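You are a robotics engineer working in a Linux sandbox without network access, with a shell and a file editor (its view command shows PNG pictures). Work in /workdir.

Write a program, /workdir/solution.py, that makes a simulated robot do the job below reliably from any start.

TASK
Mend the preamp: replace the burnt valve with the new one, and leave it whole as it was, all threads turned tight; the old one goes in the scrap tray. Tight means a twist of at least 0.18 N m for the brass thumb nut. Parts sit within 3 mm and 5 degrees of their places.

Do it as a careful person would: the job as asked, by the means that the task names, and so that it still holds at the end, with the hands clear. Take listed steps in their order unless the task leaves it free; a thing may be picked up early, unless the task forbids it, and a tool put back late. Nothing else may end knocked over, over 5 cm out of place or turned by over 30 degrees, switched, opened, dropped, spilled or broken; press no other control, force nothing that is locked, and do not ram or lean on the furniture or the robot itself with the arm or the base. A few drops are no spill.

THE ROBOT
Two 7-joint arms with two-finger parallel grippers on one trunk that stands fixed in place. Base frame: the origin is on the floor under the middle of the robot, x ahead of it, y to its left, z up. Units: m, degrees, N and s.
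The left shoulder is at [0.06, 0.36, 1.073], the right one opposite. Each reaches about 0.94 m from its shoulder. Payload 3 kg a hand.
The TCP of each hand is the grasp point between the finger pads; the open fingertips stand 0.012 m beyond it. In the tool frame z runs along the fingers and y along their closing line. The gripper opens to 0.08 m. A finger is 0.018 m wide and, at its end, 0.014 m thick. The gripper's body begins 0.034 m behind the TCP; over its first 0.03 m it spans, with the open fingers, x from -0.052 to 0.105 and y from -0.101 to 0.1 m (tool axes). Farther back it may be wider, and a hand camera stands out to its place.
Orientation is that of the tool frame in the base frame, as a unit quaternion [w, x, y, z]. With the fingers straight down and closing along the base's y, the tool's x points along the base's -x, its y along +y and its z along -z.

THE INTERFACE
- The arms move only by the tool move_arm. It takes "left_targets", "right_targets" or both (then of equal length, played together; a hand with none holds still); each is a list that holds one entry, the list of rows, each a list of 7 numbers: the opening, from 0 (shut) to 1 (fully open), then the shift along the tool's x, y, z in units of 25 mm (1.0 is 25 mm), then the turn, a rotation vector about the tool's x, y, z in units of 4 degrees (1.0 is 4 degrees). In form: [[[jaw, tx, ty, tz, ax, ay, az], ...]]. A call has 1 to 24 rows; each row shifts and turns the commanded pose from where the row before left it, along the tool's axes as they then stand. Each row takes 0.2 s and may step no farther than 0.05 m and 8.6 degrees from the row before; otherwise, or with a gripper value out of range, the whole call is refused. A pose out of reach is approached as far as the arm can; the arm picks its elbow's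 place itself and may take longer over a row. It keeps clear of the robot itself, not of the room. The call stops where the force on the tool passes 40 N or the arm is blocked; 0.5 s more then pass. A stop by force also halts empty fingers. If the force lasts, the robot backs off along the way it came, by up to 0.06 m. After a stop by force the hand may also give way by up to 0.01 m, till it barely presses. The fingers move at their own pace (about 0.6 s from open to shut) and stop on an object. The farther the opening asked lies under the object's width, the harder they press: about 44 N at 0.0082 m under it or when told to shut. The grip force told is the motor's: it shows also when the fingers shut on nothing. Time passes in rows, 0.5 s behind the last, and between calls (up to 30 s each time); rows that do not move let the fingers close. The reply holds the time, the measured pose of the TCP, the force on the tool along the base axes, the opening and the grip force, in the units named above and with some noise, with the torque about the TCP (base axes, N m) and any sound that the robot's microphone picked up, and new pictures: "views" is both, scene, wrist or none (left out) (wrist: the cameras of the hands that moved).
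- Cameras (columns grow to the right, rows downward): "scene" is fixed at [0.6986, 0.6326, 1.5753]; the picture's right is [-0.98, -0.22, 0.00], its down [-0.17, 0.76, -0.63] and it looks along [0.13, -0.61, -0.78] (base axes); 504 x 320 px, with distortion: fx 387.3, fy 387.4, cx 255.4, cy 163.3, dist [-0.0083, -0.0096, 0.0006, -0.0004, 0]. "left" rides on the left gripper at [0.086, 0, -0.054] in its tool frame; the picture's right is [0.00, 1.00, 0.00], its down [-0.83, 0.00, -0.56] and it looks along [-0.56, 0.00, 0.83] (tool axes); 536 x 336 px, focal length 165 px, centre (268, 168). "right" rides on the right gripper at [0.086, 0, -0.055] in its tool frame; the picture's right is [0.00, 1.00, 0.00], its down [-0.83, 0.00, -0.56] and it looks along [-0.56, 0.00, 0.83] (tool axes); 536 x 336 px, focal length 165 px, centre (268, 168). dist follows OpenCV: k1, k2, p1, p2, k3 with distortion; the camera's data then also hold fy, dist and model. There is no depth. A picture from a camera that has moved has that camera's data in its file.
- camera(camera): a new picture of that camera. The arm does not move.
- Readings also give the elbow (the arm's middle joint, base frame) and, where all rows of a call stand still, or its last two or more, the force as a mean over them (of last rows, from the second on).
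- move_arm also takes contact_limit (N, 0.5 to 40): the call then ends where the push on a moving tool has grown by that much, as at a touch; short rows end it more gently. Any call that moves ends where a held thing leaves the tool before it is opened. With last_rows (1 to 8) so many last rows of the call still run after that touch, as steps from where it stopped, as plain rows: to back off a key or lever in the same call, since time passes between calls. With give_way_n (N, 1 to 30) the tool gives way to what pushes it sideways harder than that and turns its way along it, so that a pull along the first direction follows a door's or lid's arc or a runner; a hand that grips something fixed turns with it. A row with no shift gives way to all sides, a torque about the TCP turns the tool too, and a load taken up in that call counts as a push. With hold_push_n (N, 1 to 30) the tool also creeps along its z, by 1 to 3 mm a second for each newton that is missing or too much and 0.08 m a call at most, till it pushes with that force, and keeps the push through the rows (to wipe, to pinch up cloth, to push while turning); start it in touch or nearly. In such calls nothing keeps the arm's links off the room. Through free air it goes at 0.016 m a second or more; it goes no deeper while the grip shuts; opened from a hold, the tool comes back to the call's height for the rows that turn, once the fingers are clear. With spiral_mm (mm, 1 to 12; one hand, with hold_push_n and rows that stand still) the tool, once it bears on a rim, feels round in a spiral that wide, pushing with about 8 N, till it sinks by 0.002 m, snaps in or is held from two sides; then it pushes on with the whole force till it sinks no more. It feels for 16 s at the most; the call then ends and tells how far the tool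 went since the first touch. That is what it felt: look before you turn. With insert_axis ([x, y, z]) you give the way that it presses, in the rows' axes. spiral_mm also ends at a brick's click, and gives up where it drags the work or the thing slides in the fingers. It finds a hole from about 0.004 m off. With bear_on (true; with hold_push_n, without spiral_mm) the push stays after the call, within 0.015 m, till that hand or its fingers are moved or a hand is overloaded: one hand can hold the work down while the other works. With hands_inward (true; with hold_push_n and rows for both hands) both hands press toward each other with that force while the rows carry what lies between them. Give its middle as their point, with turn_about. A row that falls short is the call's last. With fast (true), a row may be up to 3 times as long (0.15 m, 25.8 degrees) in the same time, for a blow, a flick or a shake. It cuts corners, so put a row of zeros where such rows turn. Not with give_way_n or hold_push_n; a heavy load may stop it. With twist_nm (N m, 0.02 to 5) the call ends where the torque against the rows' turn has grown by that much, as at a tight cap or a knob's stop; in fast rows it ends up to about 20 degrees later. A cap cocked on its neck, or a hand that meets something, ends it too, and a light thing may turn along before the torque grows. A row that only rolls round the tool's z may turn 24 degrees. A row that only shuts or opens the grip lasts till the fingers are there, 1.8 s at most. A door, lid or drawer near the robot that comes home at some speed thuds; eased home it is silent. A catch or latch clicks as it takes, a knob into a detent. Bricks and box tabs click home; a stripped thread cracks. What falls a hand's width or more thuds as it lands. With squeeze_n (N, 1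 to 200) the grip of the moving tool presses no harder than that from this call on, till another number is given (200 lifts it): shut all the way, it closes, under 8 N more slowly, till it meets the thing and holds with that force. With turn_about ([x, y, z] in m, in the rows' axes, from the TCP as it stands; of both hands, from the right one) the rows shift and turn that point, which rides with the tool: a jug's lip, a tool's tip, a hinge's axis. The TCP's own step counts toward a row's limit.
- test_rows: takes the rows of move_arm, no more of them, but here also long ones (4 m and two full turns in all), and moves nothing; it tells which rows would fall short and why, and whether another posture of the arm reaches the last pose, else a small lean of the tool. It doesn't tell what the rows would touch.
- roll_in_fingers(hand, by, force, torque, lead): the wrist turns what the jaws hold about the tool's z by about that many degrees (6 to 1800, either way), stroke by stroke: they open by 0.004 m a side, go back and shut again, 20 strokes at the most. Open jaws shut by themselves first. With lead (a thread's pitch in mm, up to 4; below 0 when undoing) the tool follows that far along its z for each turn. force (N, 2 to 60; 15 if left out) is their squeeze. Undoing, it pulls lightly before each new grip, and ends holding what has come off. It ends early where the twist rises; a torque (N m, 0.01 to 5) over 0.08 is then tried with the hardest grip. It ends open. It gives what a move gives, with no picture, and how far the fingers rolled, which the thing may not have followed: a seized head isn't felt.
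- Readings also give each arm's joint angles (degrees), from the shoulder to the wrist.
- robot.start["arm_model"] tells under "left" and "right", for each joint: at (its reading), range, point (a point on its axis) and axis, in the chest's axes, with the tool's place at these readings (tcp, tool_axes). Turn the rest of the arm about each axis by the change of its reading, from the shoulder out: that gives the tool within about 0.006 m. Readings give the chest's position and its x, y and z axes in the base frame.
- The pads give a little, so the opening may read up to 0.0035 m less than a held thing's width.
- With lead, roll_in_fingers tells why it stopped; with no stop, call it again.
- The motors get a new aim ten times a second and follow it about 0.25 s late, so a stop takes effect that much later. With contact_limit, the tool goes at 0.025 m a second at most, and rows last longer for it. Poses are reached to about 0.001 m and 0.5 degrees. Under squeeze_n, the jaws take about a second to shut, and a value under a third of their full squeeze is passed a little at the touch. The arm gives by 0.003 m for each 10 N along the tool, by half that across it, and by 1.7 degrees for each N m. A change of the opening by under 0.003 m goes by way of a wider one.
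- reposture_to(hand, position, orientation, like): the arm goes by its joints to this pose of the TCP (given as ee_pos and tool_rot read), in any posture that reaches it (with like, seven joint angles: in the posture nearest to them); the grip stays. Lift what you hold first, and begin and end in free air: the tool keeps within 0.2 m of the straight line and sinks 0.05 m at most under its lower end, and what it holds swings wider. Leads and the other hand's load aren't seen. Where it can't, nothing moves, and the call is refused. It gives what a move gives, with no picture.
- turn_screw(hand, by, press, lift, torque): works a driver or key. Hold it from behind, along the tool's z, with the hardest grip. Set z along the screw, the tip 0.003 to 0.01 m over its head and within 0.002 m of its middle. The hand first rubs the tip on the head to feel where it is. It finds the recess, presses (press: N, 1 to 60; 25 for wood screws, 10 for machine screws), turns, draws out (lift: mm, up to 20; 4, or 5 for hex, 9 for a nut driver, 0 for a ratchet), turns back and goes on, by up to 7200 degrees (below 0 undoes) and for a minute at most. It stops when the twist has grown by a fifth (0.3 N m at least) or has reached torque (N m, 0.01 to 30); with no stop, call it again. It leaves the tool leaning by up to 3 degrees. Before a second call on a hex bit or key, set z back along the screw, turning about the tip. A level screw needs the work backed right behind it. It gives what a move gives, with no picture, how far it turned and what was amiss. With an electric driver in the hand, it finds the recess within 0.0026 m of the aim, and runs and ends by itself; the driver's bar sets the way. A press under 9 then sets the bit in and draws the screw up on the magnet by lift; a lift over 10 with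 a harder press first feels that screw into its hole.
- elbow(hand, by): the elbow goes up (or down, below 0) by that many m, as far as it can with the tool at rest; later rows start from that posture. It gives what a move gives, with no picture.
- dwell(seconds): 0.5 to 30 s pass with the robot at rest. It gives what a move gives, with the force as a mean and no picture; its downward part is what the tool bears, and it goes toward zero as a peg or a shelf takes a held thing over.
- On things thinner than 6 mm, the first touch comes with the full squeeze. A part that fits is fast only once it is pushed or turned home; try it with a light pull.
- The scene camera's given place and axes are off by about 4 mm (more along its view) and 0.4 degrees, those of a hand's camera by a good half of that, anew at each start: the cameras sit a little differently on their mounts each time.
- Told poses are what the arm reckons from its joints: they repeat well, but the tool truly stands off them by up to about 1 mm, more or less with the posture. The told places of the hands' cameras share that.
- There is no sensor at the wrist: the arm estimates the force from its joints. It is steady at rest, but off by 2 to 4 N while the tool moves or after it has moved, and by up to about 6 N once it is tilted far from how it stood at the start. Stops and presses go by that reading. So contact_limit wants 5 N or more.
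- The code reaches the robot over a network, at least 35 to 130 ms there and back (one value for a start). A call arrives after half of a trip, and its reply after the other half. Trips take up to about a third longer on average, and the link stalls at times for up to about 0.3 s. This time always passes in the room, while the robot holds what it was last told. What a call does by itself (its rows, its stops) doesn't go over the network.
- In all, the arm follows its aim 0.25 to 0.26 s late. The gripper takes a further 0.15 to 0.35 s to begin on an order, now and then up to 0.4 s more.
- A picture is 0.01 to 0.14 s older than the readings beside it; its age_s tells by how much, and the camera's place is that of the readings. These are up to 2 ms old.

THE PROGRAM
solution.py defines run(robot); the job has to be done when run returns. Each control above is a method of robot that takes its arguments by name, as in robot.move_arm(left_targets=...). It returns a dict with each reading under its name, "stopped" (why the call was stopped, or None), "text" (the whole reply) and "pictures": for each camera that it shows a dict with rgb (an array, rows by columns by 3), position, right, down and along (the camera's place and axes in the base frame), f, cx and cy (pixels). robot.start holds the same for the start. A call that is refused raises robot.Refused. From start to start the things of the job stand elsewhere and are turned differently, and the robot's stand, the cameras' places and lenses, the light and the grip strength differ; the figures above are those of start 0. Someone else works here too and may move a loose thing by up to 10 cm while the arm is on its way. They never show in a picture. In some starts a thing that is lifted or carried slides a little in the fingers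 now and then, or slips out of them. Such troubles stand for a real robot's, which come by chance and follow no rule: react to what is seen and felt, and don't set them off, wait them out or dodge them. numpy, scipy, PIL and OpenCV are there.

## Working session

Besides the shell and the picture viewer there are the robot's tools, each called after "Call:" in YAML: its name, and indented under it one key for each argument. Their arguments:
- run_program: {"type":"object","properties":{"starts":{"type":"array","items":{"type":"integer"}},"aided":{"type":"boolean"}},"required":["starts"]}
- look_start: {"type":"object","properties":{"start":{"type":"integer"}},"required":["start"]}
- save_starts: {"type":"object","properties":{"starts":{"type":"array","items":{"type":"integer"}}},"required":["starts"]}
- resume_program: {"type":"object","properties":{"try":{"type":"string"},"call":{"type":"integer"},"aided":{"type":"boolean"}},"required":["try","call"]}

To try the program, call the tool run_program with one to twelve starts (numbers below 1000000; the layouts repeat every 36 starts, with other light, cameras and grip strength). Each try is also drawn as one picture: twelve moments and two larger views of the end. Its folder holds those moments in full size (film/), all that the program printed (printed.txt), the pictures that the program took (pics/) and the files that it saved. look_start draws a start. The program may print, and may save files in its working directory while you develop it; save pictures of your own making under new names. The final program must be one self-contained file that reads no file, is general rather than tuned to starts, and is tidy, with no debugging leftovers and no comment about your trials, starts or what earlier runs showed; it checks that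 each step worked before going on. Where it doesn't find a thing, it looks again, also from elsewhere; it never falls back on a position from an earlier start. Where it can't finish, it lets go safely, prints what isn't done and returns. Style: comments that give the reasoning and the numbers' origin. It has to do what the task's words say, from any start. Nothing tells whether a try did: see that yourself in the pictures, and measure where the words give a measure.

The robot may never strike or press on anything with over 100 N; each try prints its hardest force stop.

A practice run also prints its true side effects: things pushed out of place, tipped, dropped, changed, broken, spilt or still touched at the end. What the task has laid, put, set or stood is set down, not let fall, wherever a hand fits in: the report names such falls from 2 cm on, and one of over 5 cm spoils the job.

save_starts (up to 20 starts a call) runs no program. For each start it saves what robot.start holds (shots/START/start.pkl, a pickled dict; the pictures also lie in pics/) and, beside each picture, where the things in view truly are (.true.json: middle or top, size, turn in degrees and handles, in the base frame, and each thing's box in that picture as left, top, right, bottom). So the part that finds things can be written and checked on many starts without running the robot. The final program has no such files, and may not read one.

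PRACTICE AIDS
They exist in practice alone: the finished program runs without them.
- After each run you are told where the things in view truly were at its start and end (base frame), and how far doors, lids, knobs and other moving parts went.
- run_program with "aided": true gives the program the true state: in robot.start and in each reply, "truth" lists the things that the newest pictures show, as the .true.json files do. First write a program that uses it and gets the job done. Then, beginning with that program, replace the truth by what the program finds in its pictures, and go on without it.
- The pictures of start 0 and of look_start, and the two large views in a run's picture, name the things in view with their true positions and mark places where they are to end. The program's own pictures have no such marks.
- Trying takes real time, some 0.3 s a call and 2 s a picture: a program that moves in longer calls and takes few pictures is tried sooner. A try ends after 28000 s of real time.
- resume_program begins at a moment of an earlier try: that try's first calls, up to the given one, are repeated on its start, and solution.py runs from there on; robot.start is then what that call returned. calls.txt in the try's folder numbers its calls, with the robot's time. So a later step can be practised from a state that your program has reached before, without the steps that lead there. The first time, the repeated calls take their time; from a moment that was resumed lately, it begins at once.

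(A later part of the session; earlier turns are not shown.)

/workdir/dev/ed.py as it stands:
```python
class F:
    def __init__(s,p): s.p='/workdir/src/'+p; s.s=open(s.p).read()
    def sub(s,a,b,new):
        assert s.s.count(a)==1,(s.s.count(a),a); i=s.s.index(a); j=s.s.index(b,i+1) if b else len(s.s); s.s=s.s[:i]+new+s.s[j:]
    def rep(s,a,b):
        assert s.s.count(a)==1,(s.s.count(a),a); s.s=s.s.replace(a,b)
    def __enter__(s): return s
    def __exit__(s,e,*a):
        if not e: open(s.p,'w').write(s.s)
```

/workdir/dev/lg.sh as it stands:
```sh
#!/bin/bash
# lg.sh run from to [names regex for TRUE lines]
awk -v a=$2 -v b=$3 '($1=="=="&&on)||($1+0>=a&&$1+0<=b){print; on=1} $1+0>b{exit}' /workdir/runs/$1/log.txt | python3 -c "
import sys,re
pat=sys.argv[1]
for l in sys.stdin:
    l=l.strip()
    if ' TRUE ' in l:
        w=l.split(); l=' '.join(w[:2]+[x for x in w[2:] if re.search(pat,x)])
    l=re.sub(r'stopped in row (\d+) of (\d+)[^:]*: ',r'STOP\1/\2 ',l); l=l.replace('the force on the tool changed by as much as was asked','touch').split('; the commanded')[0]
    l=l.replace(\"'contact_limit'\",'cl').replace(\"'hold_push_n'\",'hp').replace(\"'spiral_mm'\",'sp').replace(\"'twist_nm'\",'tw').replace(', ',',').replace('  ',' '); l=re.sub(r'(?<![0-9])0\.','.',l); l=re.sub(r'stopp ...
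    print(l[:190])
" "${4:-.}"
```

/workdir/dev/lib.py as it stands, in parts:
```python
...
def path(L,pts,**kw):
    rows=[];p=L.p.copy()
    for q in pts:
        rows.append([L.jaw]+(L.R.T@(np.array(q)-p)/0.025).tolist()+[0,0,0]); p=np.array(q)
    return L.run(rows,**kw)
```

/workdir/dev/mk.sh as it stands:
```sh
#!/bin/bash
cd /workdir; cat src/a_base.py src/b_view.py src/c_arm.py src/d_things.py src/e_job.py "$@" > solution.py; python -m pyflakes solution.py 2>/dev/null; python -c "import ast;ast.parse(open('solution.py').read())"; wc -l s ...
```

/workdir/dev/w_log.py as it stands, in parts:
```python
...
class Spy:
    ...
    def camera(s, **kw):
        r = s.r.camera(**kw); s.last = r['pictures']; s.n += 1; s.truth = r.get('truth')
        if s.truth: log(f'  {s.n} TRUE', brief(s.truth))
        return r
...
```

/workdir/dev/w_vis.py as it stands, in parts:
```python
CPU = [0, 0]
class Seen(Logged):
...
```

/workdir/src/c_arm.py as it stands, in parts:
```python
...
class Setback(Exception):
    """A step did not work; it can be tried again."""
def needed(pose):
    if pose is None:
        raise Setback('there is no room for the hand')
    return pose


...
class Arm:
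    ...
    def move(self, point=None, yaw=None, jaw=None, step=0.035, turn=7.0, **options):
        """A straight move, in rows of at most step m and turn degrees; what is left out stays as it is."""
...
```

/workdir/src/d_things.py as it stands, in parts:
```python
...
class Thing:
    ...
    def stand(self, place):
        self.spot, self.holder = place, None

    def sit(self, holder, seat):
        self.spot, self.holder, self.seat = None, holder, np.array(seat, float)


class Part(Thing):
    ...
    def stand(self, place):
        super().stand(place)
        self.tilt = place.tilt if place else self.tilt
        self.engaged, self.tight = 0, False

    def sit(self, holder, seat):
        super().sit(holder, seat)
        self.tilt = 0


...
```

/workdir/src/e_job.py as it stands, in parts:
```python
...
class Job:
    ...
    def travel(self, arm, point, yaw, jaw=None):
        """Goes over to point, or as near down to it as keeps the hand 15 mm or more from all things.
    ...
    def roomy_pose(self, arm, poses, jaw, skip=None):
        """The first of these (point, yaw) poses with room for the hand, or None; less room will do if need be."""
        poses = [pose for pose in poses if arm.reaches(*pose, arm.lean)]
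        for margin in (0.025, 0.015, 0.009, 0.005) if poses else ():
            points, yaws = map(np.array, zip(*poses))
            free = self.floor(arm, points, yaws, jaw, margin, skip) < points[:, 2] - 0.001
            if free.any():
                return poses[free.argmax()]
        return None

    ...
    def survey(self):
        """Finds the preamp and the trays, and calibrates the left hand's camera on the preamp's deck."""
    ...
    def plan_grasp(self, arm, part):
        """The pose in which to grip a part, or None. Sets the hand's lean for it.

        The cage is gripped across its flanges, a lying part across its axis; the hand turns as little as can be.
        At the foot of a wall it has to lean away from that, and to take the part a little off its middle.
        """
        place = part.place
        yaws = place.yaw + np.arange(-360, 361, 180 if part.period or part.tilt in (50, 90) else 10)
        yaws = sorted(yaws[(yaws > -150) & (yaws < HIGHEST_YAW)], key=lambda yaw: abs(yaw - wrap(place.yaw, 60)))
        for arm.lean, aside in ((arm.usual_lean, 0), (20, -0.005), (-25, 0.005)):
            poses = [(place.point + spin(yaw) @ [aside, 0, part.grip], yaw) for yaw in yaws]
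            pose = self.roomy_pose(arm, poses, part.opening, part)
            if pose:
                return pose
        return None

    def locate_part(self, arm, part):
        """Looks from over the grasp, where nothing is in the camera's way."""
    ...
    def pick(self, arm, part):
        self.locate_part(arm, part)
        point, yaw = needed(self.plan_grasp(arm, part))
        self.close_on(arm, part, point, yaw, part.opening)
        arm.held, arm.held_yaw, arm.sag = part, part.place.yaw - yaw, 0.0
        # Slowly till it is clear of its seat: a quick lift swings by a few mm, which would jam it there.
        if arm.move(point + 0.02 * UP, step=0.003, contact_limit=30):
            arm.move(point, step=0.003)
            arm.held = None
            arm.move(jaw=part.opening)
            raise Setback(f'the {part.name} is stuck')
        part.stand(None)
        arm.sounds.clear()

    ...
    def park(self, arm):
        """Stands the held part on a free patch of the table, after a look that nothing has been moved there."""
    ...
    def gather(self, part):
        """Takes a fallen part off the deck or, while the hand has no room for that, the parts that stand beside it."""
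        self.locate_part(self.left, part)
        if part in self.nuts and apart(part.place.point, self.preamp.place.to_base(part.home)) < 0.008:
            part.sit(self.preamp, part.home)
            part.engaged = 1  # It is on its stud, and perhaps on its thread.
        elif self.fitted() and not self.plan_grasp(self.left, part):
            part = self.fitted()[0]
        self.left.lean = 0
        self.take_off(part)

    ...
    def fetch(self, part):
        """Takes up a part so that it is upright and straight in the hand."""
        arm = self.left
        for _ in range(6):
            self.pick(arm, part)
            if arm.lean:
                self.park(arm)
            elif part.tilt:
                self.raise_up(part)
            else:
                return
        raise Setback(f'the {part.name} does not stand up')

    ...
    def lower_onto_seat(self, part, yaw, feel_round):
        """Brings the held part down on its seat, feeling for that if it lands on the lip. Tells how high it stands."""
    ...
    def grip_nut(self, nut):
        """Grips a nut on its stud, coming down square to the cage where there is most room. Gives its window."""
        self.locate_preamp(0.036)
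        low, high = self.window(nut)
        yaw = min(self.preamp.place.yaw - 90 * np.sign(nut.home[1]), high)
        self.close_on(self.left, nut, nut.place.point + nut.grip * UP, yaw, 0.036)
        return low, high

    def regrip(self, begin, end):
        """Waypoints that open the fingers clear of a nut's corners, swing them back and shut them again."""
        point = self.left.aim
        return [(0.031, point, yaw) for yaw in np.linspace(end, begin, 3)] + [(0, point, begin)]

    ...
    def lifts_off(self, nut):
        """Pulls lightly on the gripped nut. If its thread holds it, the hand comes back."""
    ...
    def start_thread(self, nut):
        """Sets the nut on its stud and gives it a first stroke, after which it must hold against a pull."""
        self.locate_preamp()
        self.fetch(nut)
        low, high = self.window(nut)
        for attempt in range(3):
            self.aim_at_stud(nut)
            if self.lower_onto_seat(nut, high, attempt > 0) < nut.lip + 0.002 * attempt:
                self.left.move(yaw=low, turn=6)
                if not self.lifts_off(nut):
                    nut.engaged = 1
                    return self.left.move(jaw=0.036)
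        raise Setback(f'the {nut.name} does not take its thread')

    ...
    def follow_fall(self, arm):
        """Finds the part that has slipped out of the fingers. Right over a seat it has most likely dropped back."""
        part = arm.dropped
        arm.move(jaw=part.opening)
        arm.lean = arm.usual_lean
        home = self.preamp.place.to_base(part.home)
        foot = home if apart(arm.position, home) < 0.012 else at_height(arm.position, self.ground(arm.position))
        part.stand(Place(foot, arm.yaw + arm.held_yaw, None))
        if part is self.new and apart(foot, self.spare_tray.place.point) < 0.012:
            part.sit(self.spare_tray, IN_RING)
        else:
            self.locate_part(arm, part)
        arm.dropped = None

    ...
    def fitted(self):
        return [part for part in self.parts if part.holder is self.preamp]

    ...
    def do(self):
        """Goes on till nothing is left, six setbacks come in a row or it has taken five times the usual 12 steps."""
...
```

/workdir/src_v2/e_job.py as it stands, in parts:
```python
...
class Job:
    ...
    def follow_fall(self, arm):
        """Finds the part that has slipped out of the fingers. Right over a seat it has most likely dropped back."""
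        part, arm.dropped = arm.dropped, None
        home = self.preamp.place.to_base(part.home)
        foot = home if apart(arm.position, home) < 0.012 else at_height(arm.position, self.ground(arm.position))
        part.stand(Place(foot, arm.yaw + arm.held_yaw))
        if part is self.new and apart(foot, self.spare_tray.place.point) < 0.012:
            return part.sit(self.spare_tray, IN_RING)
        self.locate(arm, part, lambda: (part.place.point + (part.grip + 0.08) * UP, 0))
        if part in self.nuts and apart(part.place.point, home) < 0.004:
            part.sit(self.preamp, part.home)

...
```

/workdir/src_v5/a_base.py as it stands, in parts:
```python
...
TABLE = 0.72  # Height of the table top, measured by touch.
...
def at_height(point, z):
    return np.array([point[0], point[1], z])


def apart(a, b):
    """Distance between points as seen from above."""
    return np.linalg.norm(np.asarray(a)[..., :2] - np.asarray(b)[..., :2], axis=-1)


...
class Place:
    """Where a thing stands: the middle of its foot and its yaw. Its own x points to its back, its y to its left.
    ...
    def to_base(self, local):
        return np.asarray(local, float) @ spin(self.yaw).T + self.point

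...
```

```bash
cd /workdir && head -12 runs/047_start124/printed.txt | cut -c1-150; dev/lg.sh 047_start123 322 355 'nut' | cut -c1-135
```

```text
MOVED scrap tray [ 0.8202 -0.1215  0.72  ] -> [ 0.8364 -0.1337  0.72  ] n277 wanted=False true [ 0.816 -0.121  0.72 ]
n 352 Setback: the brass thumb nut slipped out of the fingers.
DROP brass thumb nut n 353 hand [0.7514 0.0647 0.8386] thumbnut[0.62,0.3,0.728]y22.0t0 thumbnut[0.751,0.064,0.793]y-49.0t0
MOVED scrap tray [ 0.8364 -0.1337  0.72  ] -> [ 0.8176 -0.1226  0.72  ] n391 wanted=False true [ 0.816 -0.121  0.72 ]
MOVED brass thumb nut [0.7596 0.0637 0.776 ] -> [0.62   0.0877 0.72  ] n391 wanted=True true [0.621 0.084 0.72 ]
MOVED scrap tray [ 0.8176 -0.1226  0.72  ] -> [ 0.8367 -0.1332  0.72  ] n439 wanted=False true [ 0.816 -0.121  0.72 ]
MOVED scrap tray [ 0.8367 -0.1332  0.72  ] -> [ 0.8165 -0.123   0.72  ] n464 wanted=False true [ 0.816 -0.121  0.72 ]
MOVED brass thumb nut [0.6233 0.0842 0.72  ] -> [0.6337 0.0485 0.72  ] n480 wanted=True true [0.634 0.048 0.72 ]
MOVED brass thumb nut [0.6233 0.0842 0.72  ] -> [0.6327 0.0505 0.72  ] n486 wanted=True true [0.634 0.048 0.72 ]
MOVED brass thumb nut [0.6233 0.0842 0.72  ] -> [0.6338 0.0492 0.72  ] n492 wanted=True true [0.634 0.048 0.72 ]
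MOVED brass thumb nut [0.6233 0.0842 0.72  ] -> [0.6344 0.0489 0.72  ] n523 wanted=True true [0.634 0.048 0.72 ]
n 537 Setback: the brass thumb nut slipped out of the fingers.
322 t677 l n1 [.6897 .0195 .8073] y48.5 g.0237/33 F[.4,.2,-.1] Tz.1  d[-.1 1.  .3]
323 t678 l n1 [.6931 .0202 .8074] y51.3 g.0237/33 F[-.1,.1,.0] Tz.0  d[-.5 .7 .4]
324 t678 l n1 [.693 .0203 .8172] y51.3 g.0237/33 F[.4,-.4,.0] Tz.12  d[-.6 .8 -.8]
325 t680 l n2 [.7045 .0231 .8179] y59.2 g.0237/33 F[.1,.8,.1] Tz.15  d[-.5 .7 -.1]
326 t680 l n1 [.7044 .023 .819 ] y59.2 g.0237/33 F[.3,1.0,-.2] Tz.15  d[-.6 .6 -. ]
327 t682 l n5 [.7503 .0351 .8189] y91.6 g.0237/33 F[-.1,.8,-.6] Tz.04  d[-.2 .8 -.1]
328 t683 l n1 [.7505 .0353 .8301] y91.6 g.0237/33 F[-.7,1.6,-.8] Tz.12  d[-.  1.  .1]
329 t684 l n2 [.7659 .04  .8291] y102.6 g.0237/33 F[1.8,.7,-.9] Tz.0  d[ .2 1.7 -.9]
330 t685 l n1 [.765 .0394 .8443] y102.5 g.0237/33 F[.5,1.6,-.6] Tz.08  d[-.7 1.1 -.7]
331 t686 l n1 [.7693 .04  .8454] y105.3 g.0237/33 F[.2,2.4,-1.4] Tz.11  d[-.2 .7 .4]
332 TRUE thumbnut[.619,.3,.728]y23.0t0 thumbnut[.77,.039,.833]y-52.0t0
332 SEE stud (array([.7667,.0386,.776 ]),.0,0,.72) err[-2.2 -1.5] dy.0 cpu.0
333 t686 l n1 [.7668 .0394 .845 ] y105.3 g.0237/33 F[.4,1.4,-1.0] Tz.14  d[ .1 .8 -. ]
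334 t688 l n6 {cl: 8} [.7665 .0392 .8156] y105.3 g.0237/33 F[-.3,.5,-.2] Tz.07  d[-.2 .6 .6]
335 t689 l n1 {cl: 8} [.7662 .0389 .8142] y104.7 g.0237/34 F[-.2,1.1,-.2] Tz.09  d[-.5 .3 -.8]
336 t691 l n10 {cl: 5} [.7671 .0389 .81 ] y104.8 g.0237/33 F[1.3,1.0,-.4] Tz.06 STOP6 touch
337 t697 l n2 {hp: 5,sp: 4.5} [.7676 .041 .8055] y104.7 g.0237/33 F[.1,1.2,1.8] Tz.01 STOP2 it sank and bears again,or is held from two
338 t698 l n2 [.7676 .0408 .8452] y104.7 g.0233/33 F[.8,.6,-.9] Tz.04  d[ . -.2 .2]
339 t698 l n1 [.7674 .0383 .845 ] y104.7 g.0233/33 F[.0,1.4,.3] Tz.04  d[ .7 -.3 -. ]
340 TRUE thumbnut[.619,.3,.728]y23.0t0 thumbnut[.768,.037,.831]y-53.0t0
340 SEE stud (array([.7624,.0413,.776 ]),.0,0,.78) err[-2.8 -1.5] dy.0 cpu.0
341 t699 l n1 [.7629 .0407 .8448] y104.7 g.0233/32 F[.3,1.1,1.2] Tz.07  d[ .5 -.6 -.2]
342 t701 l n6 {cl: 8} [.7623 .0412 .8155] y104.8 g.0233/33 F[1.2,.9,-.4] Tz.13  d[-.1 -.1 .5]
343 t702 l n1 {cl: 8} [.7624 .0408 .8144] y105.3 g.0233/33 F[1.9,1.4,-.6] Tz.13  d[-. -.5 -.6]
344 t704 l n10 {cl: 5} [.7634 .0411 .8115] y105.3 g.0233/33 F[.5,1.0,-1.8] Tz.11 STOP5 touch
345 t712 l n2 {hp: 5,sp: 4.5} [.7636 .0442 .8078] y105.2 g.0233/33 F[-1.9,.4,.3] Tz.12 STOP2 it sank and bears again,or is held from tw
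346 t713 l n2 [.7635 .0444 .8444] y105.1 g.0229/33 F[.0,2.0,-2.3] Tz.08  d[-.1 .2 -.6]
347 t713 l n1 [.7626 .0416 .8452] y105.1 g.0229/34 F[-.9,2.2,-.9] Tz.21  d[.2 .3 .2]
348 TRUE thumbnut[.619,.3,.728]y23.0t0 thumbnut[.763,.04,.827]y-52.0t0
348 SEE stud (array([.7596,.0442,.776 ]),.0,0,.69) err[-2.2 -1.9] dy.0 cpu.0
349 t714 l n1 [.7598 .0438 .8443] y105.1 g.0229/33 F[-.6,1.8,-1.4] Tz.14  d[ .2 -.4 -.7]
350 t716 l n6 {cl: 8} [.7602 .0445 .8151] y105.1 g.0229/33 F[-.7,.5,.2] Tz.1  d[.6 .3 .1]
351 t717 l n1 {cl: 8} [.7595 .044 .8144] y104.7 g.0229/33 F[-.8,.5,-.6] Tz.17  d[-.1 -.2 -.6]
352 t718 l n10 {cl: 5} [.7597 .044 .8144] y104.7 g.0229/32 F[-.6,.7,-.9] Tz.1 STOP3 touch
353 t725 l n2 {hp: 5,sp: 4.5} [.7605 .0472 .8104] y104.8 g.0229/34 F[.2,-.1,-1.1] Tz.04 STOP2 it sank and bears again,or is held from t
== SETBACK 353 the brass thumb nut does not take its thread
== ['screw on the brass thumb nut'] 353 725.2
354 t726 l n2 [.7616 .0462 .8495] y104.7 g.0/26 F[1.0,3.1,.4] Tz-.01 STOP2 the held thing left the tool
== SETBACK 354 the brass thumb nut slipped out of the fingers
== ['screw on the brass thumb nut'] 354 726.5
355 TRUE thumbnut[.619,.3,.728]y23.0t0 thumbnut[.759,.047,.793]y-57.0t0
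```

```bash
cd /workdir && dev/lg.sh 047_start123 355 412 'nut' | cut -c1-125 | grep -E "TRUE|SEE|==|glance|STOP|g.0[0-3]"
```

```text
355 TRUE thumbnut[.619,.3,.728]y23.0t0 thumbnut[.759,.047,.793]y-57.0t0
360 TRUE thumbnut[.619,.3,.728]y23.0t0 thumbnut[.759,.047,.793]y-57.0t0
360 SEE brass thumb nut None cpu9.2
363 TRUE thumbnut[.619,.3,.728]y23.0t0 thumbnut[.759,.047,.793]y-57.0t0
363 SEE brass thumb nut (array([.7697,.0468,.776 ]),314.3,None,.67) err[10.7 -.2] dy-.4 cpu14.4
366 TRUE thumbnut[.619,.3,.728]y23.0t0 thumbnut[.759,.047,.793]y-57.0t0
366 SEE brass thumb nut (array([.7676,.0456,.776 ]),316.1,None,.7) err[ 8.6 -1.4] dy-.2 cpu11.8
368 TRUE thumbnut[.619,.3,.728]y23.0t0 thumbnut[.759,.047,.793]y-57.0t0
368 SEE brass thumb nut (array([.7684,.0457,.776 ]),317.8,None,.65) err[ 9.4 -1.3] dy-.3 cpu11.9
370 TRUE thumbnut[.619,.3,.728]y23.0t0 thumbnut[.759,.047,.793]y-57.0t0
370 SEE preamp (array([.7736,.1115,.776 ]),-11.3,0,.91) err[-.3 .1] dy.7 cpu.0
384 TRUE thumbnut[.619,.3,.728]y23.0t0 thumbnut[.618,.085,.761]y-46.0t0
386 t813 l n13 {cl: 5} [.6202 .1507 .7637] y-.5 g.0536/33 F[-.1,-.1,-3.0] Tz.02 STOP9 touch
== ['take the fallen brass thumb nut off the deck'] 387 813.8
390 TRUE thumbnut[.619,.3,.728]y23.0t0 thumbnut[.618,.085,.731]y-46.0t0
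390 SEE brass thumb nut None cpu8.0
393 TRUE thumbnut[.619,.3,.728]y23.0t0 thumbnut[.618,.085,.731]y-46.0t0
393 SEE brass thumb nut (array([.6185,.0873,.72 ]),64.4,50,.72) err[.5 2.3] dy-.4 cpu15.8
396 TRUE thumbnut[.619,.3,.728]y23.0t0 thumbnut[.618,.085,.731]y-46.0t0
396 SEE brass thumb nut None cpu3.9
399 TRUE thumbnut[.619,.3,.728]y23.0t0 thumbnut[.618,.085,.731]y-46.0t0
399 SEE brass thumb nut (array([.6183,.0835,.72 ]),317.8,0,.78) err[ .3 -1.5] dy.0 cpu16.6
402 TRUE thumbnut[.619,.3,.728]y23.0t0 thumbnut[.618,.085,.731]y-46.0t0
402 SEE brass thumb nut None cpu.3
405 TRUE thumbnut[.619,.3,.728]y23.0t0 thumbnut[.618,.085,.731]y-46.0t0
405 SEE brass thumb nut (array([.6196,.0868,.72 ]),317.8,180,.76) err[1.6 1.8] dy.0 cpu8.3
408 TRUE thumbnut[.619,.3,.728]y23.0t0 thumbnut[.618,.085,.731]y-46.0t0
408 SEE brass thumb nut (array([.6242,.0873,.72 ]),207.6,90,.63) err[6.2 2.3] dy-.3 cpu5.1
411 TRUE thumbnut[.619,.3,.728]y23.0t0 thumbnut[.618,.085,.731]y-46.0t0
411 SEE preamp (array([.7735,.1114,.776 ]),-11.3,0,.93) err[-.3 -. ] dy.7 cpu.0
```

```bash
cd /workdir && cat > /tmp/e4.py <<'E'
import sys; sys.path.insert(0,'dev')
from ed import F
with F('e_job.py') as f:
    f.rep("for margin in (0.025, 0.015, 0.009, 0.005) if poses else ():","for margin in (0.025, 0.015, 0.009, 0.004) if poses else ():")
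    f.rep("((arm.usual_lean, 0), (20, -0.005), (-25, 0.005)):","((arm.usual_lean, 0), (20, -0.005), (-25, 0.005), (20, -0.013)):")
    f.rep("""        self.locate_part(arm, part)
        point, yaw = needed(self.plan_grasp(arm, part))
""","""        self.locate_part(arm, part)
        if part in self.nuts and not self.plan_grasp(arm, part):
            part.tilt = None  # With no room to heed how it lies, it is taken anyhow and laid in the open first.
        point, yaw = needed(self.plan_grasp(arm, part))
""")
    f.rep("""            if arm.lean:
                self.park(arm)""","""            if arm.lean or part.tilt is None:
                self.park(arm)""")
    f.sub("""        self.locate_part(self.left, part)
        if part in self.nuts and apart(""","""        self.left.lean = 0
        self.take_off""","""        if not self.is_on_stud(part):
            self.locate_part(self.left, part)
            if self.fitted() and not self.plan_grasp(self.left, part):
                part = self.fitted()[0]
""")
    f.rep("""    def regrip(self, begin, end):""",'''    def is_on_stud(self, part):
        """Feels for a nut that was last known near its stud, where it would stand too high for its outline."""
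        place = part.place
        if part not in self.nuts or apart(place.point, self.preamp.place.to_base(part.home)) > 0.015:
            return False
        part.sit(self.preamp, part.home)
        try:
            self.grip_nut(part)
        except Setback:
            part.stand(Place(place.point, place.yaw, None))
            return False
        part.engaged = 1  # Perhaps it has taken its thread.
        self.left.move(jaw=0.036)
        return True

    def regrip(self, begin, end):''')
    f.sub("""            if self.lower_onto_seat(nut, high, attempt > 0) <""","""        raise Setback(f'the {nut.name} does not take""","""            self.lower_onto_seat(nut, high, attempt > 0)
            self.left.move(yaw=low, turn=6)
            if not self.lifts_off(nut):
                nut.engaged = 1
                return self.left.move(jaw=0.036)
""")
    f.rep("""        part = arm.dropped
        arm.move(jaw=part.opening)""","""        part, arm.dropped = arm.dropped, None
        arm.move(jaw=part.opening)""")
    f.rep("""        else:
            self.locate_part(arm, part)
        arm.dropped = None
""","""        elif not self.is_on_stud(part):
            self.locate_part(arm, part)
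""")
E
python /tmp/e4.py; awk 'length>120' src/*.py; sed -n '/def follow_fall/,/def recover/p' src/e_job.py; dev/lg.sh 047_start122 112 135 'nut' | cut -c1-125
```

```text
    def follow_fall(self, arm):
        """Finds the part that has slipped out of the fingers. Right over a seat it has most likely dropped back."""
        part, arm.dropped = arm.dropped, None
        arm.move(jaw=part.opening)
        arm.lean = arm.usual_lean
        home = self.preamp.place.to_base(part.home)
        foot = home if apart(arm.position, home) < 0.012 else at_height(arm.position, self.ground(arm.position))
        part.stand(Place(foot, arm.yaw + arm.held_yaw, None))
        if part is self.new and apart(foot, self.spare_tray.place.point) < 0.012:
            part.sit(self.spare_tray, IN_RING)
        elif not self.is_on_stud(part):
            self.locate_part(arm, part)

    def recover(self):
112 t446 l n10 {cl: 6} [.7932 .0491 .8025] y110.4 g.0234/39 F[-5.0,2.6,2.1] Tz-.03 STOP5 touch
113 t447 l n1 [.7932 .0491 .8025] y110.2 g.0234/39 F[-4.2,4.2,1.5] Tz.1  d[-1.5 .3 -.5]
114 t455 l n21 [.7936 .0493 .8028] y109.8 g.0234/38 F[-6.5,4.3,3.1] Tz-.06  d[-1.1 .5 -.2]
115 t458 l n10 {cl: 6} [.7945 .0488 .813 ] y109.8 g.0234/39 F[.9,1.2,-1.6] Tz-.1  d[-.2 . -. ]
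116 t459 l n1 [.7947 .0487 .8186] y109.7 g.0234/38 F[.1,.9,-1.5] Tz-.25  d[-. -.1 -.4]
117 t460 l n1 [.79  .0479 .8191] y107.1 g.0234/39 F[.3,.9,.6] Tz.14  d[-.2 .4 .1]
118 t461 l n1 [.7897 .0483 .8295] y107.1 g.0234/40 F[.5,-.4,-.4] Tz-.06  d[-.5 .8 -.5]
119 t462 l n4 [.7534 .0375 .8306] y84.6 g.0234/39 F[2.0,1.3,-.5] Tz-.01  d[-1. -.  .6]
120 t463 l n1 [.7542 .038 .8198] y84.7 g.0234/39 F[.0,2.1,.7] Tz-.05  d[-.2 .5 .8]
121 t465 l n5 [.7053 .0239 .8186] y53.7 g.0/30 F[.7,.5,-.3] Tz.01  d[ .2 .1 -.4]
== SETBACK 121 the brass thumb nut slipped out of the fingers
== ['take off the valve cage'] 121 464.6
122 TRUE thumbnut[.622,.301,.728]y22.0t0 thumbnut[.723,.026,.73]y-101.0t50
123 t466 l n1 [.7054 .0239 .8187] y53.7 g.0454/0 F[.4,1.1,.6] Tz-.05  d[ .3 .1 -.3]
124 t468 l n6 [.7051 .0243 .8193] y13.4 g.0454/0 F[.6,.7,.4] Tz.01  d[-.3 .4 .3]
125 t469 l n1 [.7055 .0243 .8088] y13.6 g.0454/0 F[2.3,.7,.3] Tz.11  d[.1 .4 .8]
126 TRUE thumbnut[.622,.301,.728]y22.0t0 thumbnut[.723,.026,.73]y-101.0t50
126 SEE brass thumb nut None cpu4.0
127 t475 l n5 [.7056 .024 .9097] y13.7 g.0454/0 F[2.2,1.5,-2.0] Tz.02  d[ .2 .1 -.3]
128 t476 l n2 [.7301 .0253 .9097] y.1 g.0454/0 F[-1.4,.8,.4] Tz-.01  d[ .1 .3 -.3]
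129 TRUE thumbnut[.622,.301,.728]y22.0t0 thumbnut[.723,.026,.73]y-101.0t50
129 SEE brass thumb nut (array([.7253,.0259,.72 ]),149.5,50,.7) err[ 2.3 -.1] dy-.1 cpu9.3
130 t486 l n1 [.7251 .0257 .9102] y.2 g.0454/0 F[.1,1.8,-1.8] Tz.06  d[-.2 -.2 .2]
131 t488 l n4 [.7253 .026 .8299] y.2 g.0454/0 F[.7,.2,.0] Tz.07  d[ .  .1 -.1]
132 TRUE thumbnut[.622,.301,.728]y22.0t0 thumbnut[.723,.026,.73]y-101.0t50
132 SEE brass thumb nut (array([.7252,.0259,.72 ]),155.5,50,.67) err[ 2.2 -.1] dy-.0 cpu5.1
133 t494 l n2 [.7254 .0262 .8757] y.2 g.0454/0 F[-.2,1.9,-.4] Tz.02  d[ .1 .3 -.3]
134 t496 l n4 [.7719 .1105 .8755] y20.4 g.0755/0 F[.9,.2,-1.3] Tz-.02  d[ .3 -.1 -.5]
135 TRUE thumbnut[.622,.301,.728]y22.0t0 thumbnut[.723,.026,.73]y-101.0t50
135 SEE preamp (array([.7717,.1104,.776 ]),20.4,0,.91) err[-.5 -.1] dy.4 cpu.0
```

```bash
cd /workdir && cat > dev/x12.py <<'E'


def run(robot):
    job = Seen(robot); a = job.left
    a.move(jaw=.05); a.move(jaw=.05); hand, yaw = a.position.copy(), a.yaw; a.move(at_height(a.aim, .92))
    job.survey()
    job.burnt.sit(job.scrap_tray, (0, 0, .004)); job.new.sit(job.preamp, job.new.home)
    l, r = job.nuts; l.stand(Place((.62, .301, TABLE)))
    if apart(hand, job.preamp.place.to_base(r.home)) < .012:
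        r.stand(None); job.travel(a, hand, yaw); a.dropped = r
    else: r.stand(Place((.725, .026, TABLE), 150, 50))
    job.do(); job.spy.camera(camera='scene'); print('t', job.spy.t, 'calls', job.spy.n, 'cpu', np.round(CPU))
E
dev/mk.sh dev/w_log.py dev/w_vis.py dev/x12.py; sed -n '308,320p' runs/047_start122/calls.txt | cut -c1-100;  sed -n '352,357p' runs/047_start123/calls.txt | cut -c1-100
```

```text
1312 solution.py
308 748.0 s move_arm
309 748.8 s move_arm
310 752.0 s move_arm
311 753.1 s move_arm
312 754.4 s move_arm
313 755.7 s move_arm
314 756.5 s move_arm
315 756.6 s camera
316 758.5 s move_arm
317 759.4 s move_arm
318 759.5 s camera
319 769.6 s move_arm
320 771.1 s move_arm
352 718.3 s move_arm
353 725.2 s move_arm
354 726.5 s move_arm
355 726.7 s camera
356 728.0 s move_arm
357 729.0 s move_arm
```

Call:
resume_program:
  try: "047_start122"
  call: 315
  aided: true

```text
start 122: the program ran to its end; ended at 1582 s after 386 calls; force stops 0; side effects: none; picture: runs/048_start122/film.png
truly, at the start (base frame, m): preamp middle [0.81, 0.103, 0.777], turned -70.0 degrees; valve cage middle [0.771, 0.11, 0.811], turned -70.0 degrees; new valve middle [0.799, 0.343, 0.75], turned -73.0 degrees; valve shield can middle [0.771, 0.11, 0.807], turned -70.0 degrees; brass thumb nut middle [0.749, 0.172, 0.787], turned -70.0 degrees; brass thumb nut middle [0.794, 0.048, 0.787], turned -70.0 degrees; scrap tray top [0.8, -0.132, 0.724], turned -82.0 degrees; preamp gain knob middle [0.73, 0.082, 0.747], turned to 47.0 degrees (shut 0.0, open 300.0); scrap tray middle [0.8, -0.132, 0.734], turned -82.0 degrees; preamp bass knob middle [0.746, 0.04, 0.747], turned to 65.0 degrees (shut 0.0, open 300.0); preamp level knob middle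 [0.761, -0.003, 0.747], turned to 83.0 degrees (shut 0.0, open 300.0)
truly, at the end (base frame, m): preamp middle [0.81, 0.102, 0.777], turned -69.0 degrees; valve cage middle [0.772, 0.11, 0.811], turned -69.0 degrees; valve shield can middle [0.772, 0.109, 0.807], turned -70.0 degrees; brass thumb nut middle [0.748, 0.171, 0.787], turned -63.0 degrees; brass thumb nut middle [0.795, 0.047, 0.787], turned 12.0 degrees; burnt valve middle [0.8, -0.131, 0.749], turned -90.0 degrees; scrap tray top [0.8, -0.132, 0.724], turned -82.0 degrees; spare valve tray middle [0.799, 0.343, 0.729], turned -73.0 degrees; preamp gain knob middle [0.731, 0.08, 0.747], turned to 47.0 degrees (shut 0.0, open 300.0)
truly, parts that move: preamp gain knob turns from 0 (shut) to 300 (open) degrees: 47 at the start, 47 to 47 on the way, 47 at the end; preamp bass knob turns from 0 (shut) to 300 (open) degrees: 65 at the start, 65 to 65 on the way, 65 at the end; preamp level knob turns from 0 (shut) to 300 (open) degrees: 83 at the start, 83 to 83 on the way, 83 at the end
n 102 Setback: the brass thumb nut slipped out of the fingers.
DROP brass thumb nut n 103 hand [0.6983 0.4117 0.759 ] thumbnut[0.622,0.301,0.728]y22.0t0 thumbnut[0.67,0.483,0.732]y-176.0t90
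MOVED brass thumb nut [0.6984 0.4136 0.72  ] -> [0.6693 0.4806 0.72  ] n107 wanted=True true [0.67  0.483 0.72 ]
The preamp is mended.
t 1581.9 calls 386 cpu [ 1. 32.]
```

Call:
resume_program:
  try: "047_start123"
  call: 354
  aided: true

```text
start 123: the program ran to its end; ended at 1215 s after 170 calls; force stops 0; side effects: none; picture: runs/049_start123/film.png
truly, at the start (base frame, m): preamp middle [0.807, 0.081, 0.777], turned -98.0 degrees; valve cage middle [0.777, 0.105, 0.811], turned -98.0 degrees; new valve middle [0.806, 0.347, 0.75], turned -95.0 degrees; valve shield can middle [0.777, 0.105, 0.807], turned -98.0 degrees; brass thumb nut middle [0.786, 0.171, 0.787], turned -98.0 degrees; brass thumb nut middle [0.767, 0.04, 0.787], turned -98.0 degrees; scrap tray top [0.8, -0.148, 0.724], turned -71.0 degrees; scrap tray middle [0.8, -0.148, 0.734], turned -71.0 degrees; preamp level knob middle [0.714, 0.011, 0.747], turned to 83.0 degrees (shut 0.0, open 300.0); spare valve tray middle [0.806, 0.347, 0.729], turned -95.0 degrees; preamp bass knob middle [0.721, 0.055, 0.747], turned to 65.0 degrees (shut 0.0, open 300.0); preamp gain knob middle [0.727, 0.1, 0.747], turned to 47.0 degrees (shut 0.0, open 300.0)
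truly, at the end (base frame, m): preamp middle [0.802, 0.085, 0.777], turned -102.0 degrees; valve cage middle [0.773, 0.112, 0.811], turned -102.0 degrees; valve shield can middle [0.773, 0.111, 0.807], turned -102.0 degrees; brass thumb nut middle [0.786, 0.176, 0.787], turned -130.0 degrees; brass thumb nut middle [0.76, 0.047, 0.787], turned -91.0 degrees; burnt valve middle [0.799, -0.149, 0.749], turned -76.0 degrees; scrap tray top [0.8, -0.148, 0.724], turned -71.0 degrees; spare valve tray middle [0.806, 0.347, 0.729], turned -95.0 degrees; preamp gain knob middle [0.723, 0.109, 0.747], turned to 47.0 degrees (shut 0.0, open 300.0)
truly, parts that move: preamp level knob turns from 0 (shut) to 300 (open) degrees: 83 at the start, 83 to 83 on the way, 83 at the end; preamp bass knob turns from 0 (shut) to 300 (open) degrees: 65 at the start, 65 to 65 on the way, 65 at the end; preamp gain knob turns from 0 (shut) to 300 (open) degrees: 47 at the start, 47 to 47 on the way, 47 at the end
DROP brass thumb nut n 28 hand [0.7601 0.0469 0.8759] thumbnut[0.619,0.3,0.728]y23.0t0 thumbnut[0.759,0.047,0.793]y-57.0t0
n 91 Setback: the brass thumb nut slipped out of the fingers.
DROP brass thumb nut n 92 hand [0.7077 0.2365 0.7583] thumbnut[0.656,0.272,0.728]y6.0t0 thumbnut[0.759,0.046,0.787]y-90.0t0
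MOVED brass thumb nut [0.7077 0.2369 0.72  ] -> [0.6563 0.272  0.72  ] n96 wanted=True true [0.656 0.272 0.72 ]
The preamp is mended.
t 1214.5 calls 170 cpu [1. 8.]
```

```bash
cd /workdir; cat dev/mk.sh; wc -l src/*.py; cat src/a_base.py src/b_view.py
```

```text
#!/bin/bash
cd /workdir; cat src/a_base.py src/b_view.py src/c_arm.py src/d_things.py src/e_job.py "$@" > solution.py; python -m pyflakes solution.py 2>/dev/null; python -c "import ast;ast.parse(open('solution.py').read())"; wc -l solution.py
   77 src/a_base.py
  229 src/b_view.py
  135 src/c_arm.py
  179 src/d_things.py
  609 src/e_job.py
    4 src/f_run.py
 1233 total
"""Mends a valve preamp: takes off nuts, cage and shield can, swaps the valve and builds it all up again.

The left hand does the work on the preamp; the right one only takes the burnt valve to the scrap tray. Each thing is
found by its outline in a hand camera's picture just before it is needed, and each step is checked by the fingers'
opening, by touch or by sound. Lengths are in m, angles in degrees and points in the base frame unless said otherwise.
"""
from functools import partial

import cv2
import numpy as np
from scipy.ndimage import map_coordinates
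from scipy.optimize import least_squares
from scipy.spatial.transform import Rotation

UP = np.array([0.0, 0.0, 1.0])
TABLE = 0.72  # Height of the table top, measured by touch.
DECK = 0.776  # Height of the preamp's top, likewise.
STUD = 0.066  # Each of the two studs stands this far to the side of the valve's socket.
FLAT = 45  # A thumb nut has eight flats.
THREAD = 48  # Six turns, counted in flats, take a nut from the top of its stud down to the cage's flange.
HIGHEST_YAW = 110  # Over the preamp, the left wrist's last joint reaches its limit just beyond this.
RIGHTING = (25, -52)  # The leans at which first the camera, then the housing of a hand all but touch the table.
IN_RING = (0, 0, 0.005)  # The new valve's foot in the frame of its tray.


def spin(yaw):
    """Rotation about the vertical by yaw degrees."""
    c, s = np.cos(np.radians(yaw)), np.sin(np.radians(yaw))
    return np.array([[c, -s, 0.0], [s, c, 0.0], [0.0, 0.0, 1.0]])


def pitch(angle):
    """Rotation about y that tips the vertical toward -x by that many degrees."""
    return Rotation.from_euler('y', -angle, degrees=True).as_matrix()


def wrap(angle, period=360.0):
    return (angle + period / 2) % period - period / 2


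def bearing(vector):
    return np.degrees(np.arctan2(vector[..., 1], vector[..., 0]))


def at_height(point, z):
    return np.array([point[0], point[1], z])


def apart(a, b):
    """Distance between points as seen from above."""
    return np.linalg.norm(np.asarray(a)[..., :2] - np.asarray(b)[..., :2], axis=-1)


def table_grid(step):
    """Points on the table, from its front edge to the leaflet and the tools at its back."""
    x, y = np.meshgrid(np.arange(0.56, 0.95, step), np.arange(-0.48, 0.68, step))
    return np.stack([x.ravel(), y.ravel(), np.full(x.size, TABLE)], 1)


class Place:
    """Where a thing stands: the middle of its foot and its yaw. Its own x points to its back, its y to its left.

    tilt is how far a part has toppled toward its front, or None while that is not known.
    """

    def __init__(self, point, yaw=0.0, tilt=0):
        self.point, self.yaw, self.tilt = np.array(point, float), float(yaw), tilt

    def to_base(self, local):
        return np.asarray(local, float) @ spin(self.yaw).T + self.point

    def to_local(self, points):
        return (np.asarray(points, float) - self.point) @ spin(self.yaw)

    def nudged(self, change):
        """This place shifted along x and y (mm) and turned (degrees)."""
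        return Place(self.point + [change[0] / 1000, change[1] / 1000, 0], self.yaw + change[2], self.tilt)


# ---------------------------------------------------------------- Seeing ----

RED, ORANGE, BRASS, GREEN, DARK, LIGHT, ODD = range(7)


class View:
    """A hand camera's picture as colour maps, with its geometry. The fingers begin at last_row."""

    def __init__(self, picture, last_row, mount_error):
        self.picture, self.last_row = picture, last_row
        self.correct(mount_error)
        rgb = cv2.GaussianBlur(picture['rgb'].astype(np.float32), (0, 0), 0.6)
        grey = self.table_colour(rgb)
        red, green, blue = np.moveaxis(rgb / grey, -1, 0)
        warm, yellow, bright = red - green, green - blue, (red + green + blue) / 3
        around = cv2.medianBlur(np.ascontiguousarray(picture['rgb'], np.uint8), 61)
        # Each map is about 0 on the table and 1 or more on what it is named for; ODD is unlike its surroundings.
        self.maps = np.stack([np.maximum(warm - np.maximum(yellow, 0), 0) / 0.3,
                              np.maximum(np.minimum(warm, 2 * yellow), 0) / 0.5,
                              np.clip((np.minimum(red, green) - blue) / (green + 0.1) / 0.4, 0, 1),
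                              np.maximum(-warm, 0) / 0.12,
                              (1 - bright) / 0.5,
                              np.log(np.clip(bright, 0.3, 1.25)) / 0.3,
                              np.abs((rgb - around) / grey).max(-1) / 0.3])

    def table_colour(self, rgb):
        """The commonest tint on the table's plane. The table is grey, so this takes out exposure and colour cast."""
        points = table_grid(0.005)
        pixels = self.project(points[self.sees(points)]).round().astype(int)
        found = rgb[pixels[:, 1], pixels[:, 0]] + 1
        tints = np.diff(np.log(found))
        plain = np.ones(len(found), bool)
        for tolerance in (0.2, 0.1, 0.06):
            off = np.abs(tints - np.median(tints[plain], 0)).max(1)
            plain = off <= max(tolerance, off.min())
        return np.median(found[plain], 0)

    def correct(self, mount_error):
        """Shifts (m) and turns (radians) the camera along its own axes from where it is said to be."""
        given = np.array([self.picture[axis] for axis in ('right', 'down', 'along')], float)
        self.origin = np.array(self.picture['position'], float) + mount_error[:3] @ given
        self.axes = Rotation.from_rotvec(mount_error[3:]).as_matrix() @ given

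    def project(self, points):
        ahead = (points - self.origin) @ self.axes.T
        centre = np.array([self.picture['cx'], self.picture['cy']]) - 0.5
        return centre + self.picture['f'] * ahead[..., :2] / np.maximum(ahead[..., 2:], 1e-3)

    def sees(self, points):
        pixel, width = self.project(points), self.picture['rgb'].shape[1]
        return (pixel.min(-1) > 2) & (pixel[..., 0] < width - 3) & (pixel[..., 1] < self.last_row)

    def read(self, colours, pixels):
        where = np.broadcast_arrays(colours, pixels[..., 1], pixels[..., 0])
        return map_coordinates(self.maps, where, order=1, mode='nearest')


def rim(colour, points, rising, faces=(UP, 0)):
    """An edge of a thing: points in its own frame, and the way in which a colour map rises across it.

    It shows when just one of two faces, given by their normals, is turned to the camera. That holds for a silhouette
    and, with one face left out, for a mark on the other.
    """
    return np.stack(np.broadcast_arrays(colour, points, np.gradient(points, axis=0), rising, *faces), 1)


def line(colour, start, end, rising, faces=(UP, 0), count=10):
    return rim(colour, np.linspace(start, end, count + 2)[1:-1], rising, faces)


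def spokes(count, span=(-180, 180), turn=0.0):
    angles = np.radians(np.linspace(*span, 2 * count + 1)[1::2] + turn)
    return np.stack([np.cos(angles), np.sin(angles), 0 * angles], 1)


def arc(colour, radius, z, rising, faces=(UP, 0), span=(-180, 180), count=24):
    """Part of a level circle. The colour rises 'in', 'out' or 'down'."""
    out = spokes(count, span)
    return rim(colour, radius * out + z * UP, {'in': -out, 'out': out, 'down': -UP}[rising], faces)


def rectangle(colour, front, back, right, left, z, count=12):
    sides = [((front, right, z), (front, left, z), (1, 0, 0)), ((back, right, z), (back, left, z), (-1, 0, 0)),
             ((front, right, z), (back, right, z), (0, 1, 0)), ((front, left, z), (back, left, z), (0, -1, 0))]
    return np.vstack([line(colour, *side, count=count) for side in sides])


def walled(rims, depth):
    """Level rims along the top of a wall. Where that is turned to the camera, the colour ends at its foot instead."""
    top, foot = rims.copy(), rims.copy()
    top[:, 5], foot[:, 4], foot[:, 5] = -rims[:, 3], -rims[:, 3], -UP
    foot[:, 1] -= depth * UP
    return np.vstack([top, foot])


def turned(colour, profile):
    """The silhouette of a round thing, from the (radius, height) corners of its convex profile, foot first."""
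    steps = np.diff(profile, axis=0)
    slopes = [(0, -1), *(steps[:, ::-1] * [1, -1] / np.linalg.norm(steps, axis=1)[:, None]), (0, 1)]
    normals = [outward * spokes(24) + upward * UP for outward, upward in slopes]
    rims = [rim(colour, radius * spokes(24) + z * UP, -(below + above) / 2, (below, above))
            for (radius, z), below, above in zip(profile, normals, normals[1:])]
    for (radius, z), (wider, higher) in zip(profile, steps):
        if wider == 0:
            rims += [line(colour, radius * out + z * UP, radius * out + (z + higher) * UP, -out, faces,
                          2 + int(higher / 0.005))
                     for out, *faces in zip(spokes(12), spokes(12, turn=-15), spokes(12, turn=15))]
    return np.vstack(rims)


def stripe(colour, radius, low, high):
    """A band round a cylinder: its two edges, and its ends where it passes out of sight."""
    out = spokes(24)
    edges = [rim(colour, radius * out + z * UP, way * UP, (out, 0)) for z, way in ((low, 1), (high, -1))]
    return np.vstack([*edges, turned(colour, [(radius, low), (radius, high)])[2 * len(out):]])


def toppled(rims, tilt, waist):
    """The rims of a thing that has tipped toward its front, with the point at height waist over the origin."""
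    rims = np.vstack(rims)
    rims[:, 1] -= waist * UP
    rims[:, 1:] = rims[:, 1:] @ pitch(tilt).T
    rims[:, 1] -= rims[:, 1, 2].min() * UP
    return rims


class Outline:
    """How a thing is known in a picture: by its rims, of which the share `sure` must show.

    It is sought on a grid of `step` at the given yaws. A round thing has none: its x points away from the camera.
    `slack` is how far its rims may be off, where that is more than a pixel.
    """

    def __init__(self, rims, step, sure, yaws=None, slack=0.0, tilt=0):
        self.step, self.sure, self.yaws, self.slack, self.tilt = step, sure, yaws, slack, tilt
        self.rims = np.vstack(rims)

    def seen_from(self, eye):
        """Which rim points show to a camera at eye (in the thing's frame)."""
        points, faces = self.rims[:, 1], self.rims[:, 4:]
        facing = np.einsum('...i,nfi->...nf', eye, faces) > np.einsum('ni,nfi->nf', points, faces)
        return facing[..., 0] != facing[..., 1]

    def scan(self, view, grid):
        """A rough search: the five places on the grid where the colours change most as the rims say."""
        if not len(grid):
            return []
        options = [bearing(grid - view.origin)] if self.yaws is None else [np.full(len(grid), y) for y in self.yaws]
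        scores, rims = [], self.rims[1::3]
        for yaws in options:
            turn = Rotation.from_rotvec(np.radians(yaws)[:, None] * UP).as_matrix()
            spot, shown = np.nonzero(self.seen_from(np.einsum('gi,gij->gj', view.origin - grid, turn))[:, 1::3])
            high, low = (grid[spot] + np.einsum('nij,nj->ni', turn[spot], (rims[:, 1] + shift * rims[:, 3])[shown])
                         for shift in (0.7 * self.step, -0.7 * self.step))
            colours = rims[shown, 0, 0]
            rise = view.read(colours, view.project(high)) - view.read(colours, view.project(low))
            scores.append(np.bincount(spot, np.clip(rise, -0.7, 0.7) * view.sees(low)) / np.bincount(spot))
        scores, options, places = np.array(scores), np.array(options), []
        for _ in range(5):
            option, spot = np.unravel_index(scores.argmax(), scores.shape)
            places.append(Place(grid[spot], options[option, spot], self.tilt))
            alike = (np.linalg.norm(grid - grid[spot], axis=1) < 0.015) & (abs(wrap(options - places[-1].yaw)) < 50)
            scores[alike] = -1
        return places

    def trace(self, view, place, span):
        """Seeks the steepest rise within span pixels of each rim point, across its rim.

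        Gives a row for each edge found (the rim's point, the edge's pixel, its normal) and how many were to be found.
        """
        colours, local, ahead, rising = np.moveaxis(self.rims[self.seen_from(place.to_local(view.origin)), :4], 1, 0)
        pixel, along, across = (view.project(place.to_base(local + step)) for step in (0, 0.1 * ahead, 0.001 * rising))
        normal = (along - pixel)[:, ::-1] * [1, -1]
        normal *= (np.sign((normal * (across - pixel)).sum(1)) / (np.linalg.norm(normal, axis=1) + 1e-9))[:, None]
        offsets = np.arange(-span - 1.5, span + 1.6, 0.25)
        profile = view.read(colours[:, :1], pixel[:, None] + offsets[:, None] * normal[:, None])
        # An edge is placed by its slope over 1.5 px and judged by its rise over 3 px, the width of the lens's blur.
        slope, rise = profile[:, 9:-3] - profile[:, 3:-9], profile[:, 12:] - profile[:, :-12]
        peak, seen = slope.argmax(1), view.sees(place.to_base(local))
        good = seen & (rise[np.arange(len(peak)), peak] > 0.3) & (peak > 0) & (peak < slope.shape[1] - 1)
        # A thing that is mostly out of the picture must not pass on the little that is left of it.
        due = max(seen.sum(), 0.6 * len(seen))
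        return np.hstack([local, pixel + offsets[6 + peak][:, None] * normal, normal])[good], due

    def fit(self, view, guess):
        """Moves a guessed place onto the picture's edges. Gives the share of the rims that then show, and the place."""
        turns = self.yaws is not None
        place = Place(guess.point, guess.yaw if turns else bearing(guess.point - view.origin), self.tilt)
        pixels = max(1.0, self.slack * view.picture['f'] / np.linalg.norm(guess.point - view.origin))
        for span in (5, 3, 2):
            edges, due = self.trace(view, place, span * pixels)
            if len(edges) < 10:
                return 0.0, place
            change = least_squares(lambda c: np.append(misses(view, place.nudged(c * [1, 1, turns]), edges), 0.02 * c),
                                   np.zeros(3), loss='cauchy', f_scale=0.7 * pixels).x
            place = place.nudged(change)
        return (np.abs(misses(view, place, edges)) < 1.2 * pixels).sum() / due, place


def misses(view, place, edges):
    """Distances in pixels between the rim points of a thing at this place and the edges traced for them."""
    return ((view.project(place.to_base(edges[:, :3])) - edges[:, 3:5]) * edges[:, 5:]).sum(1)


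def calibrate(views, outline, place):
    """Finds how the camera truly sits on the hand: only then do its views of one thing from all sides agree.

    Gives the mount's error and the median miss in pixels that is left.
    """
    usual = np.array([0.002] * 3 + [np.radians(0.25)] * 3)  # The stated error of a hand camera's mount.

    def apply(guess):
        for view in views:
            view.correct(guess[:6] * usual)
        return place.nudged(guess[6:])

    def errors(guess, edges):
        moved = apply(guess)
        return np.concatenate([misses(view, moved, seen) for view, seen in zip(views, edges)] + [0.5 * guess[:6]])

    best = np.zeros(9)
    for span in (6, 3, 2):
        found = apply(best)
        edges = [outline.trace(view, found, span)[0] for view in views]
        result = least_squares(errors, best, args=(edges,), loss='cauchy', f_scale=0.5)
        best = result.x
    return best[:6] * usual, np.median(np.abs(result.fun))
```

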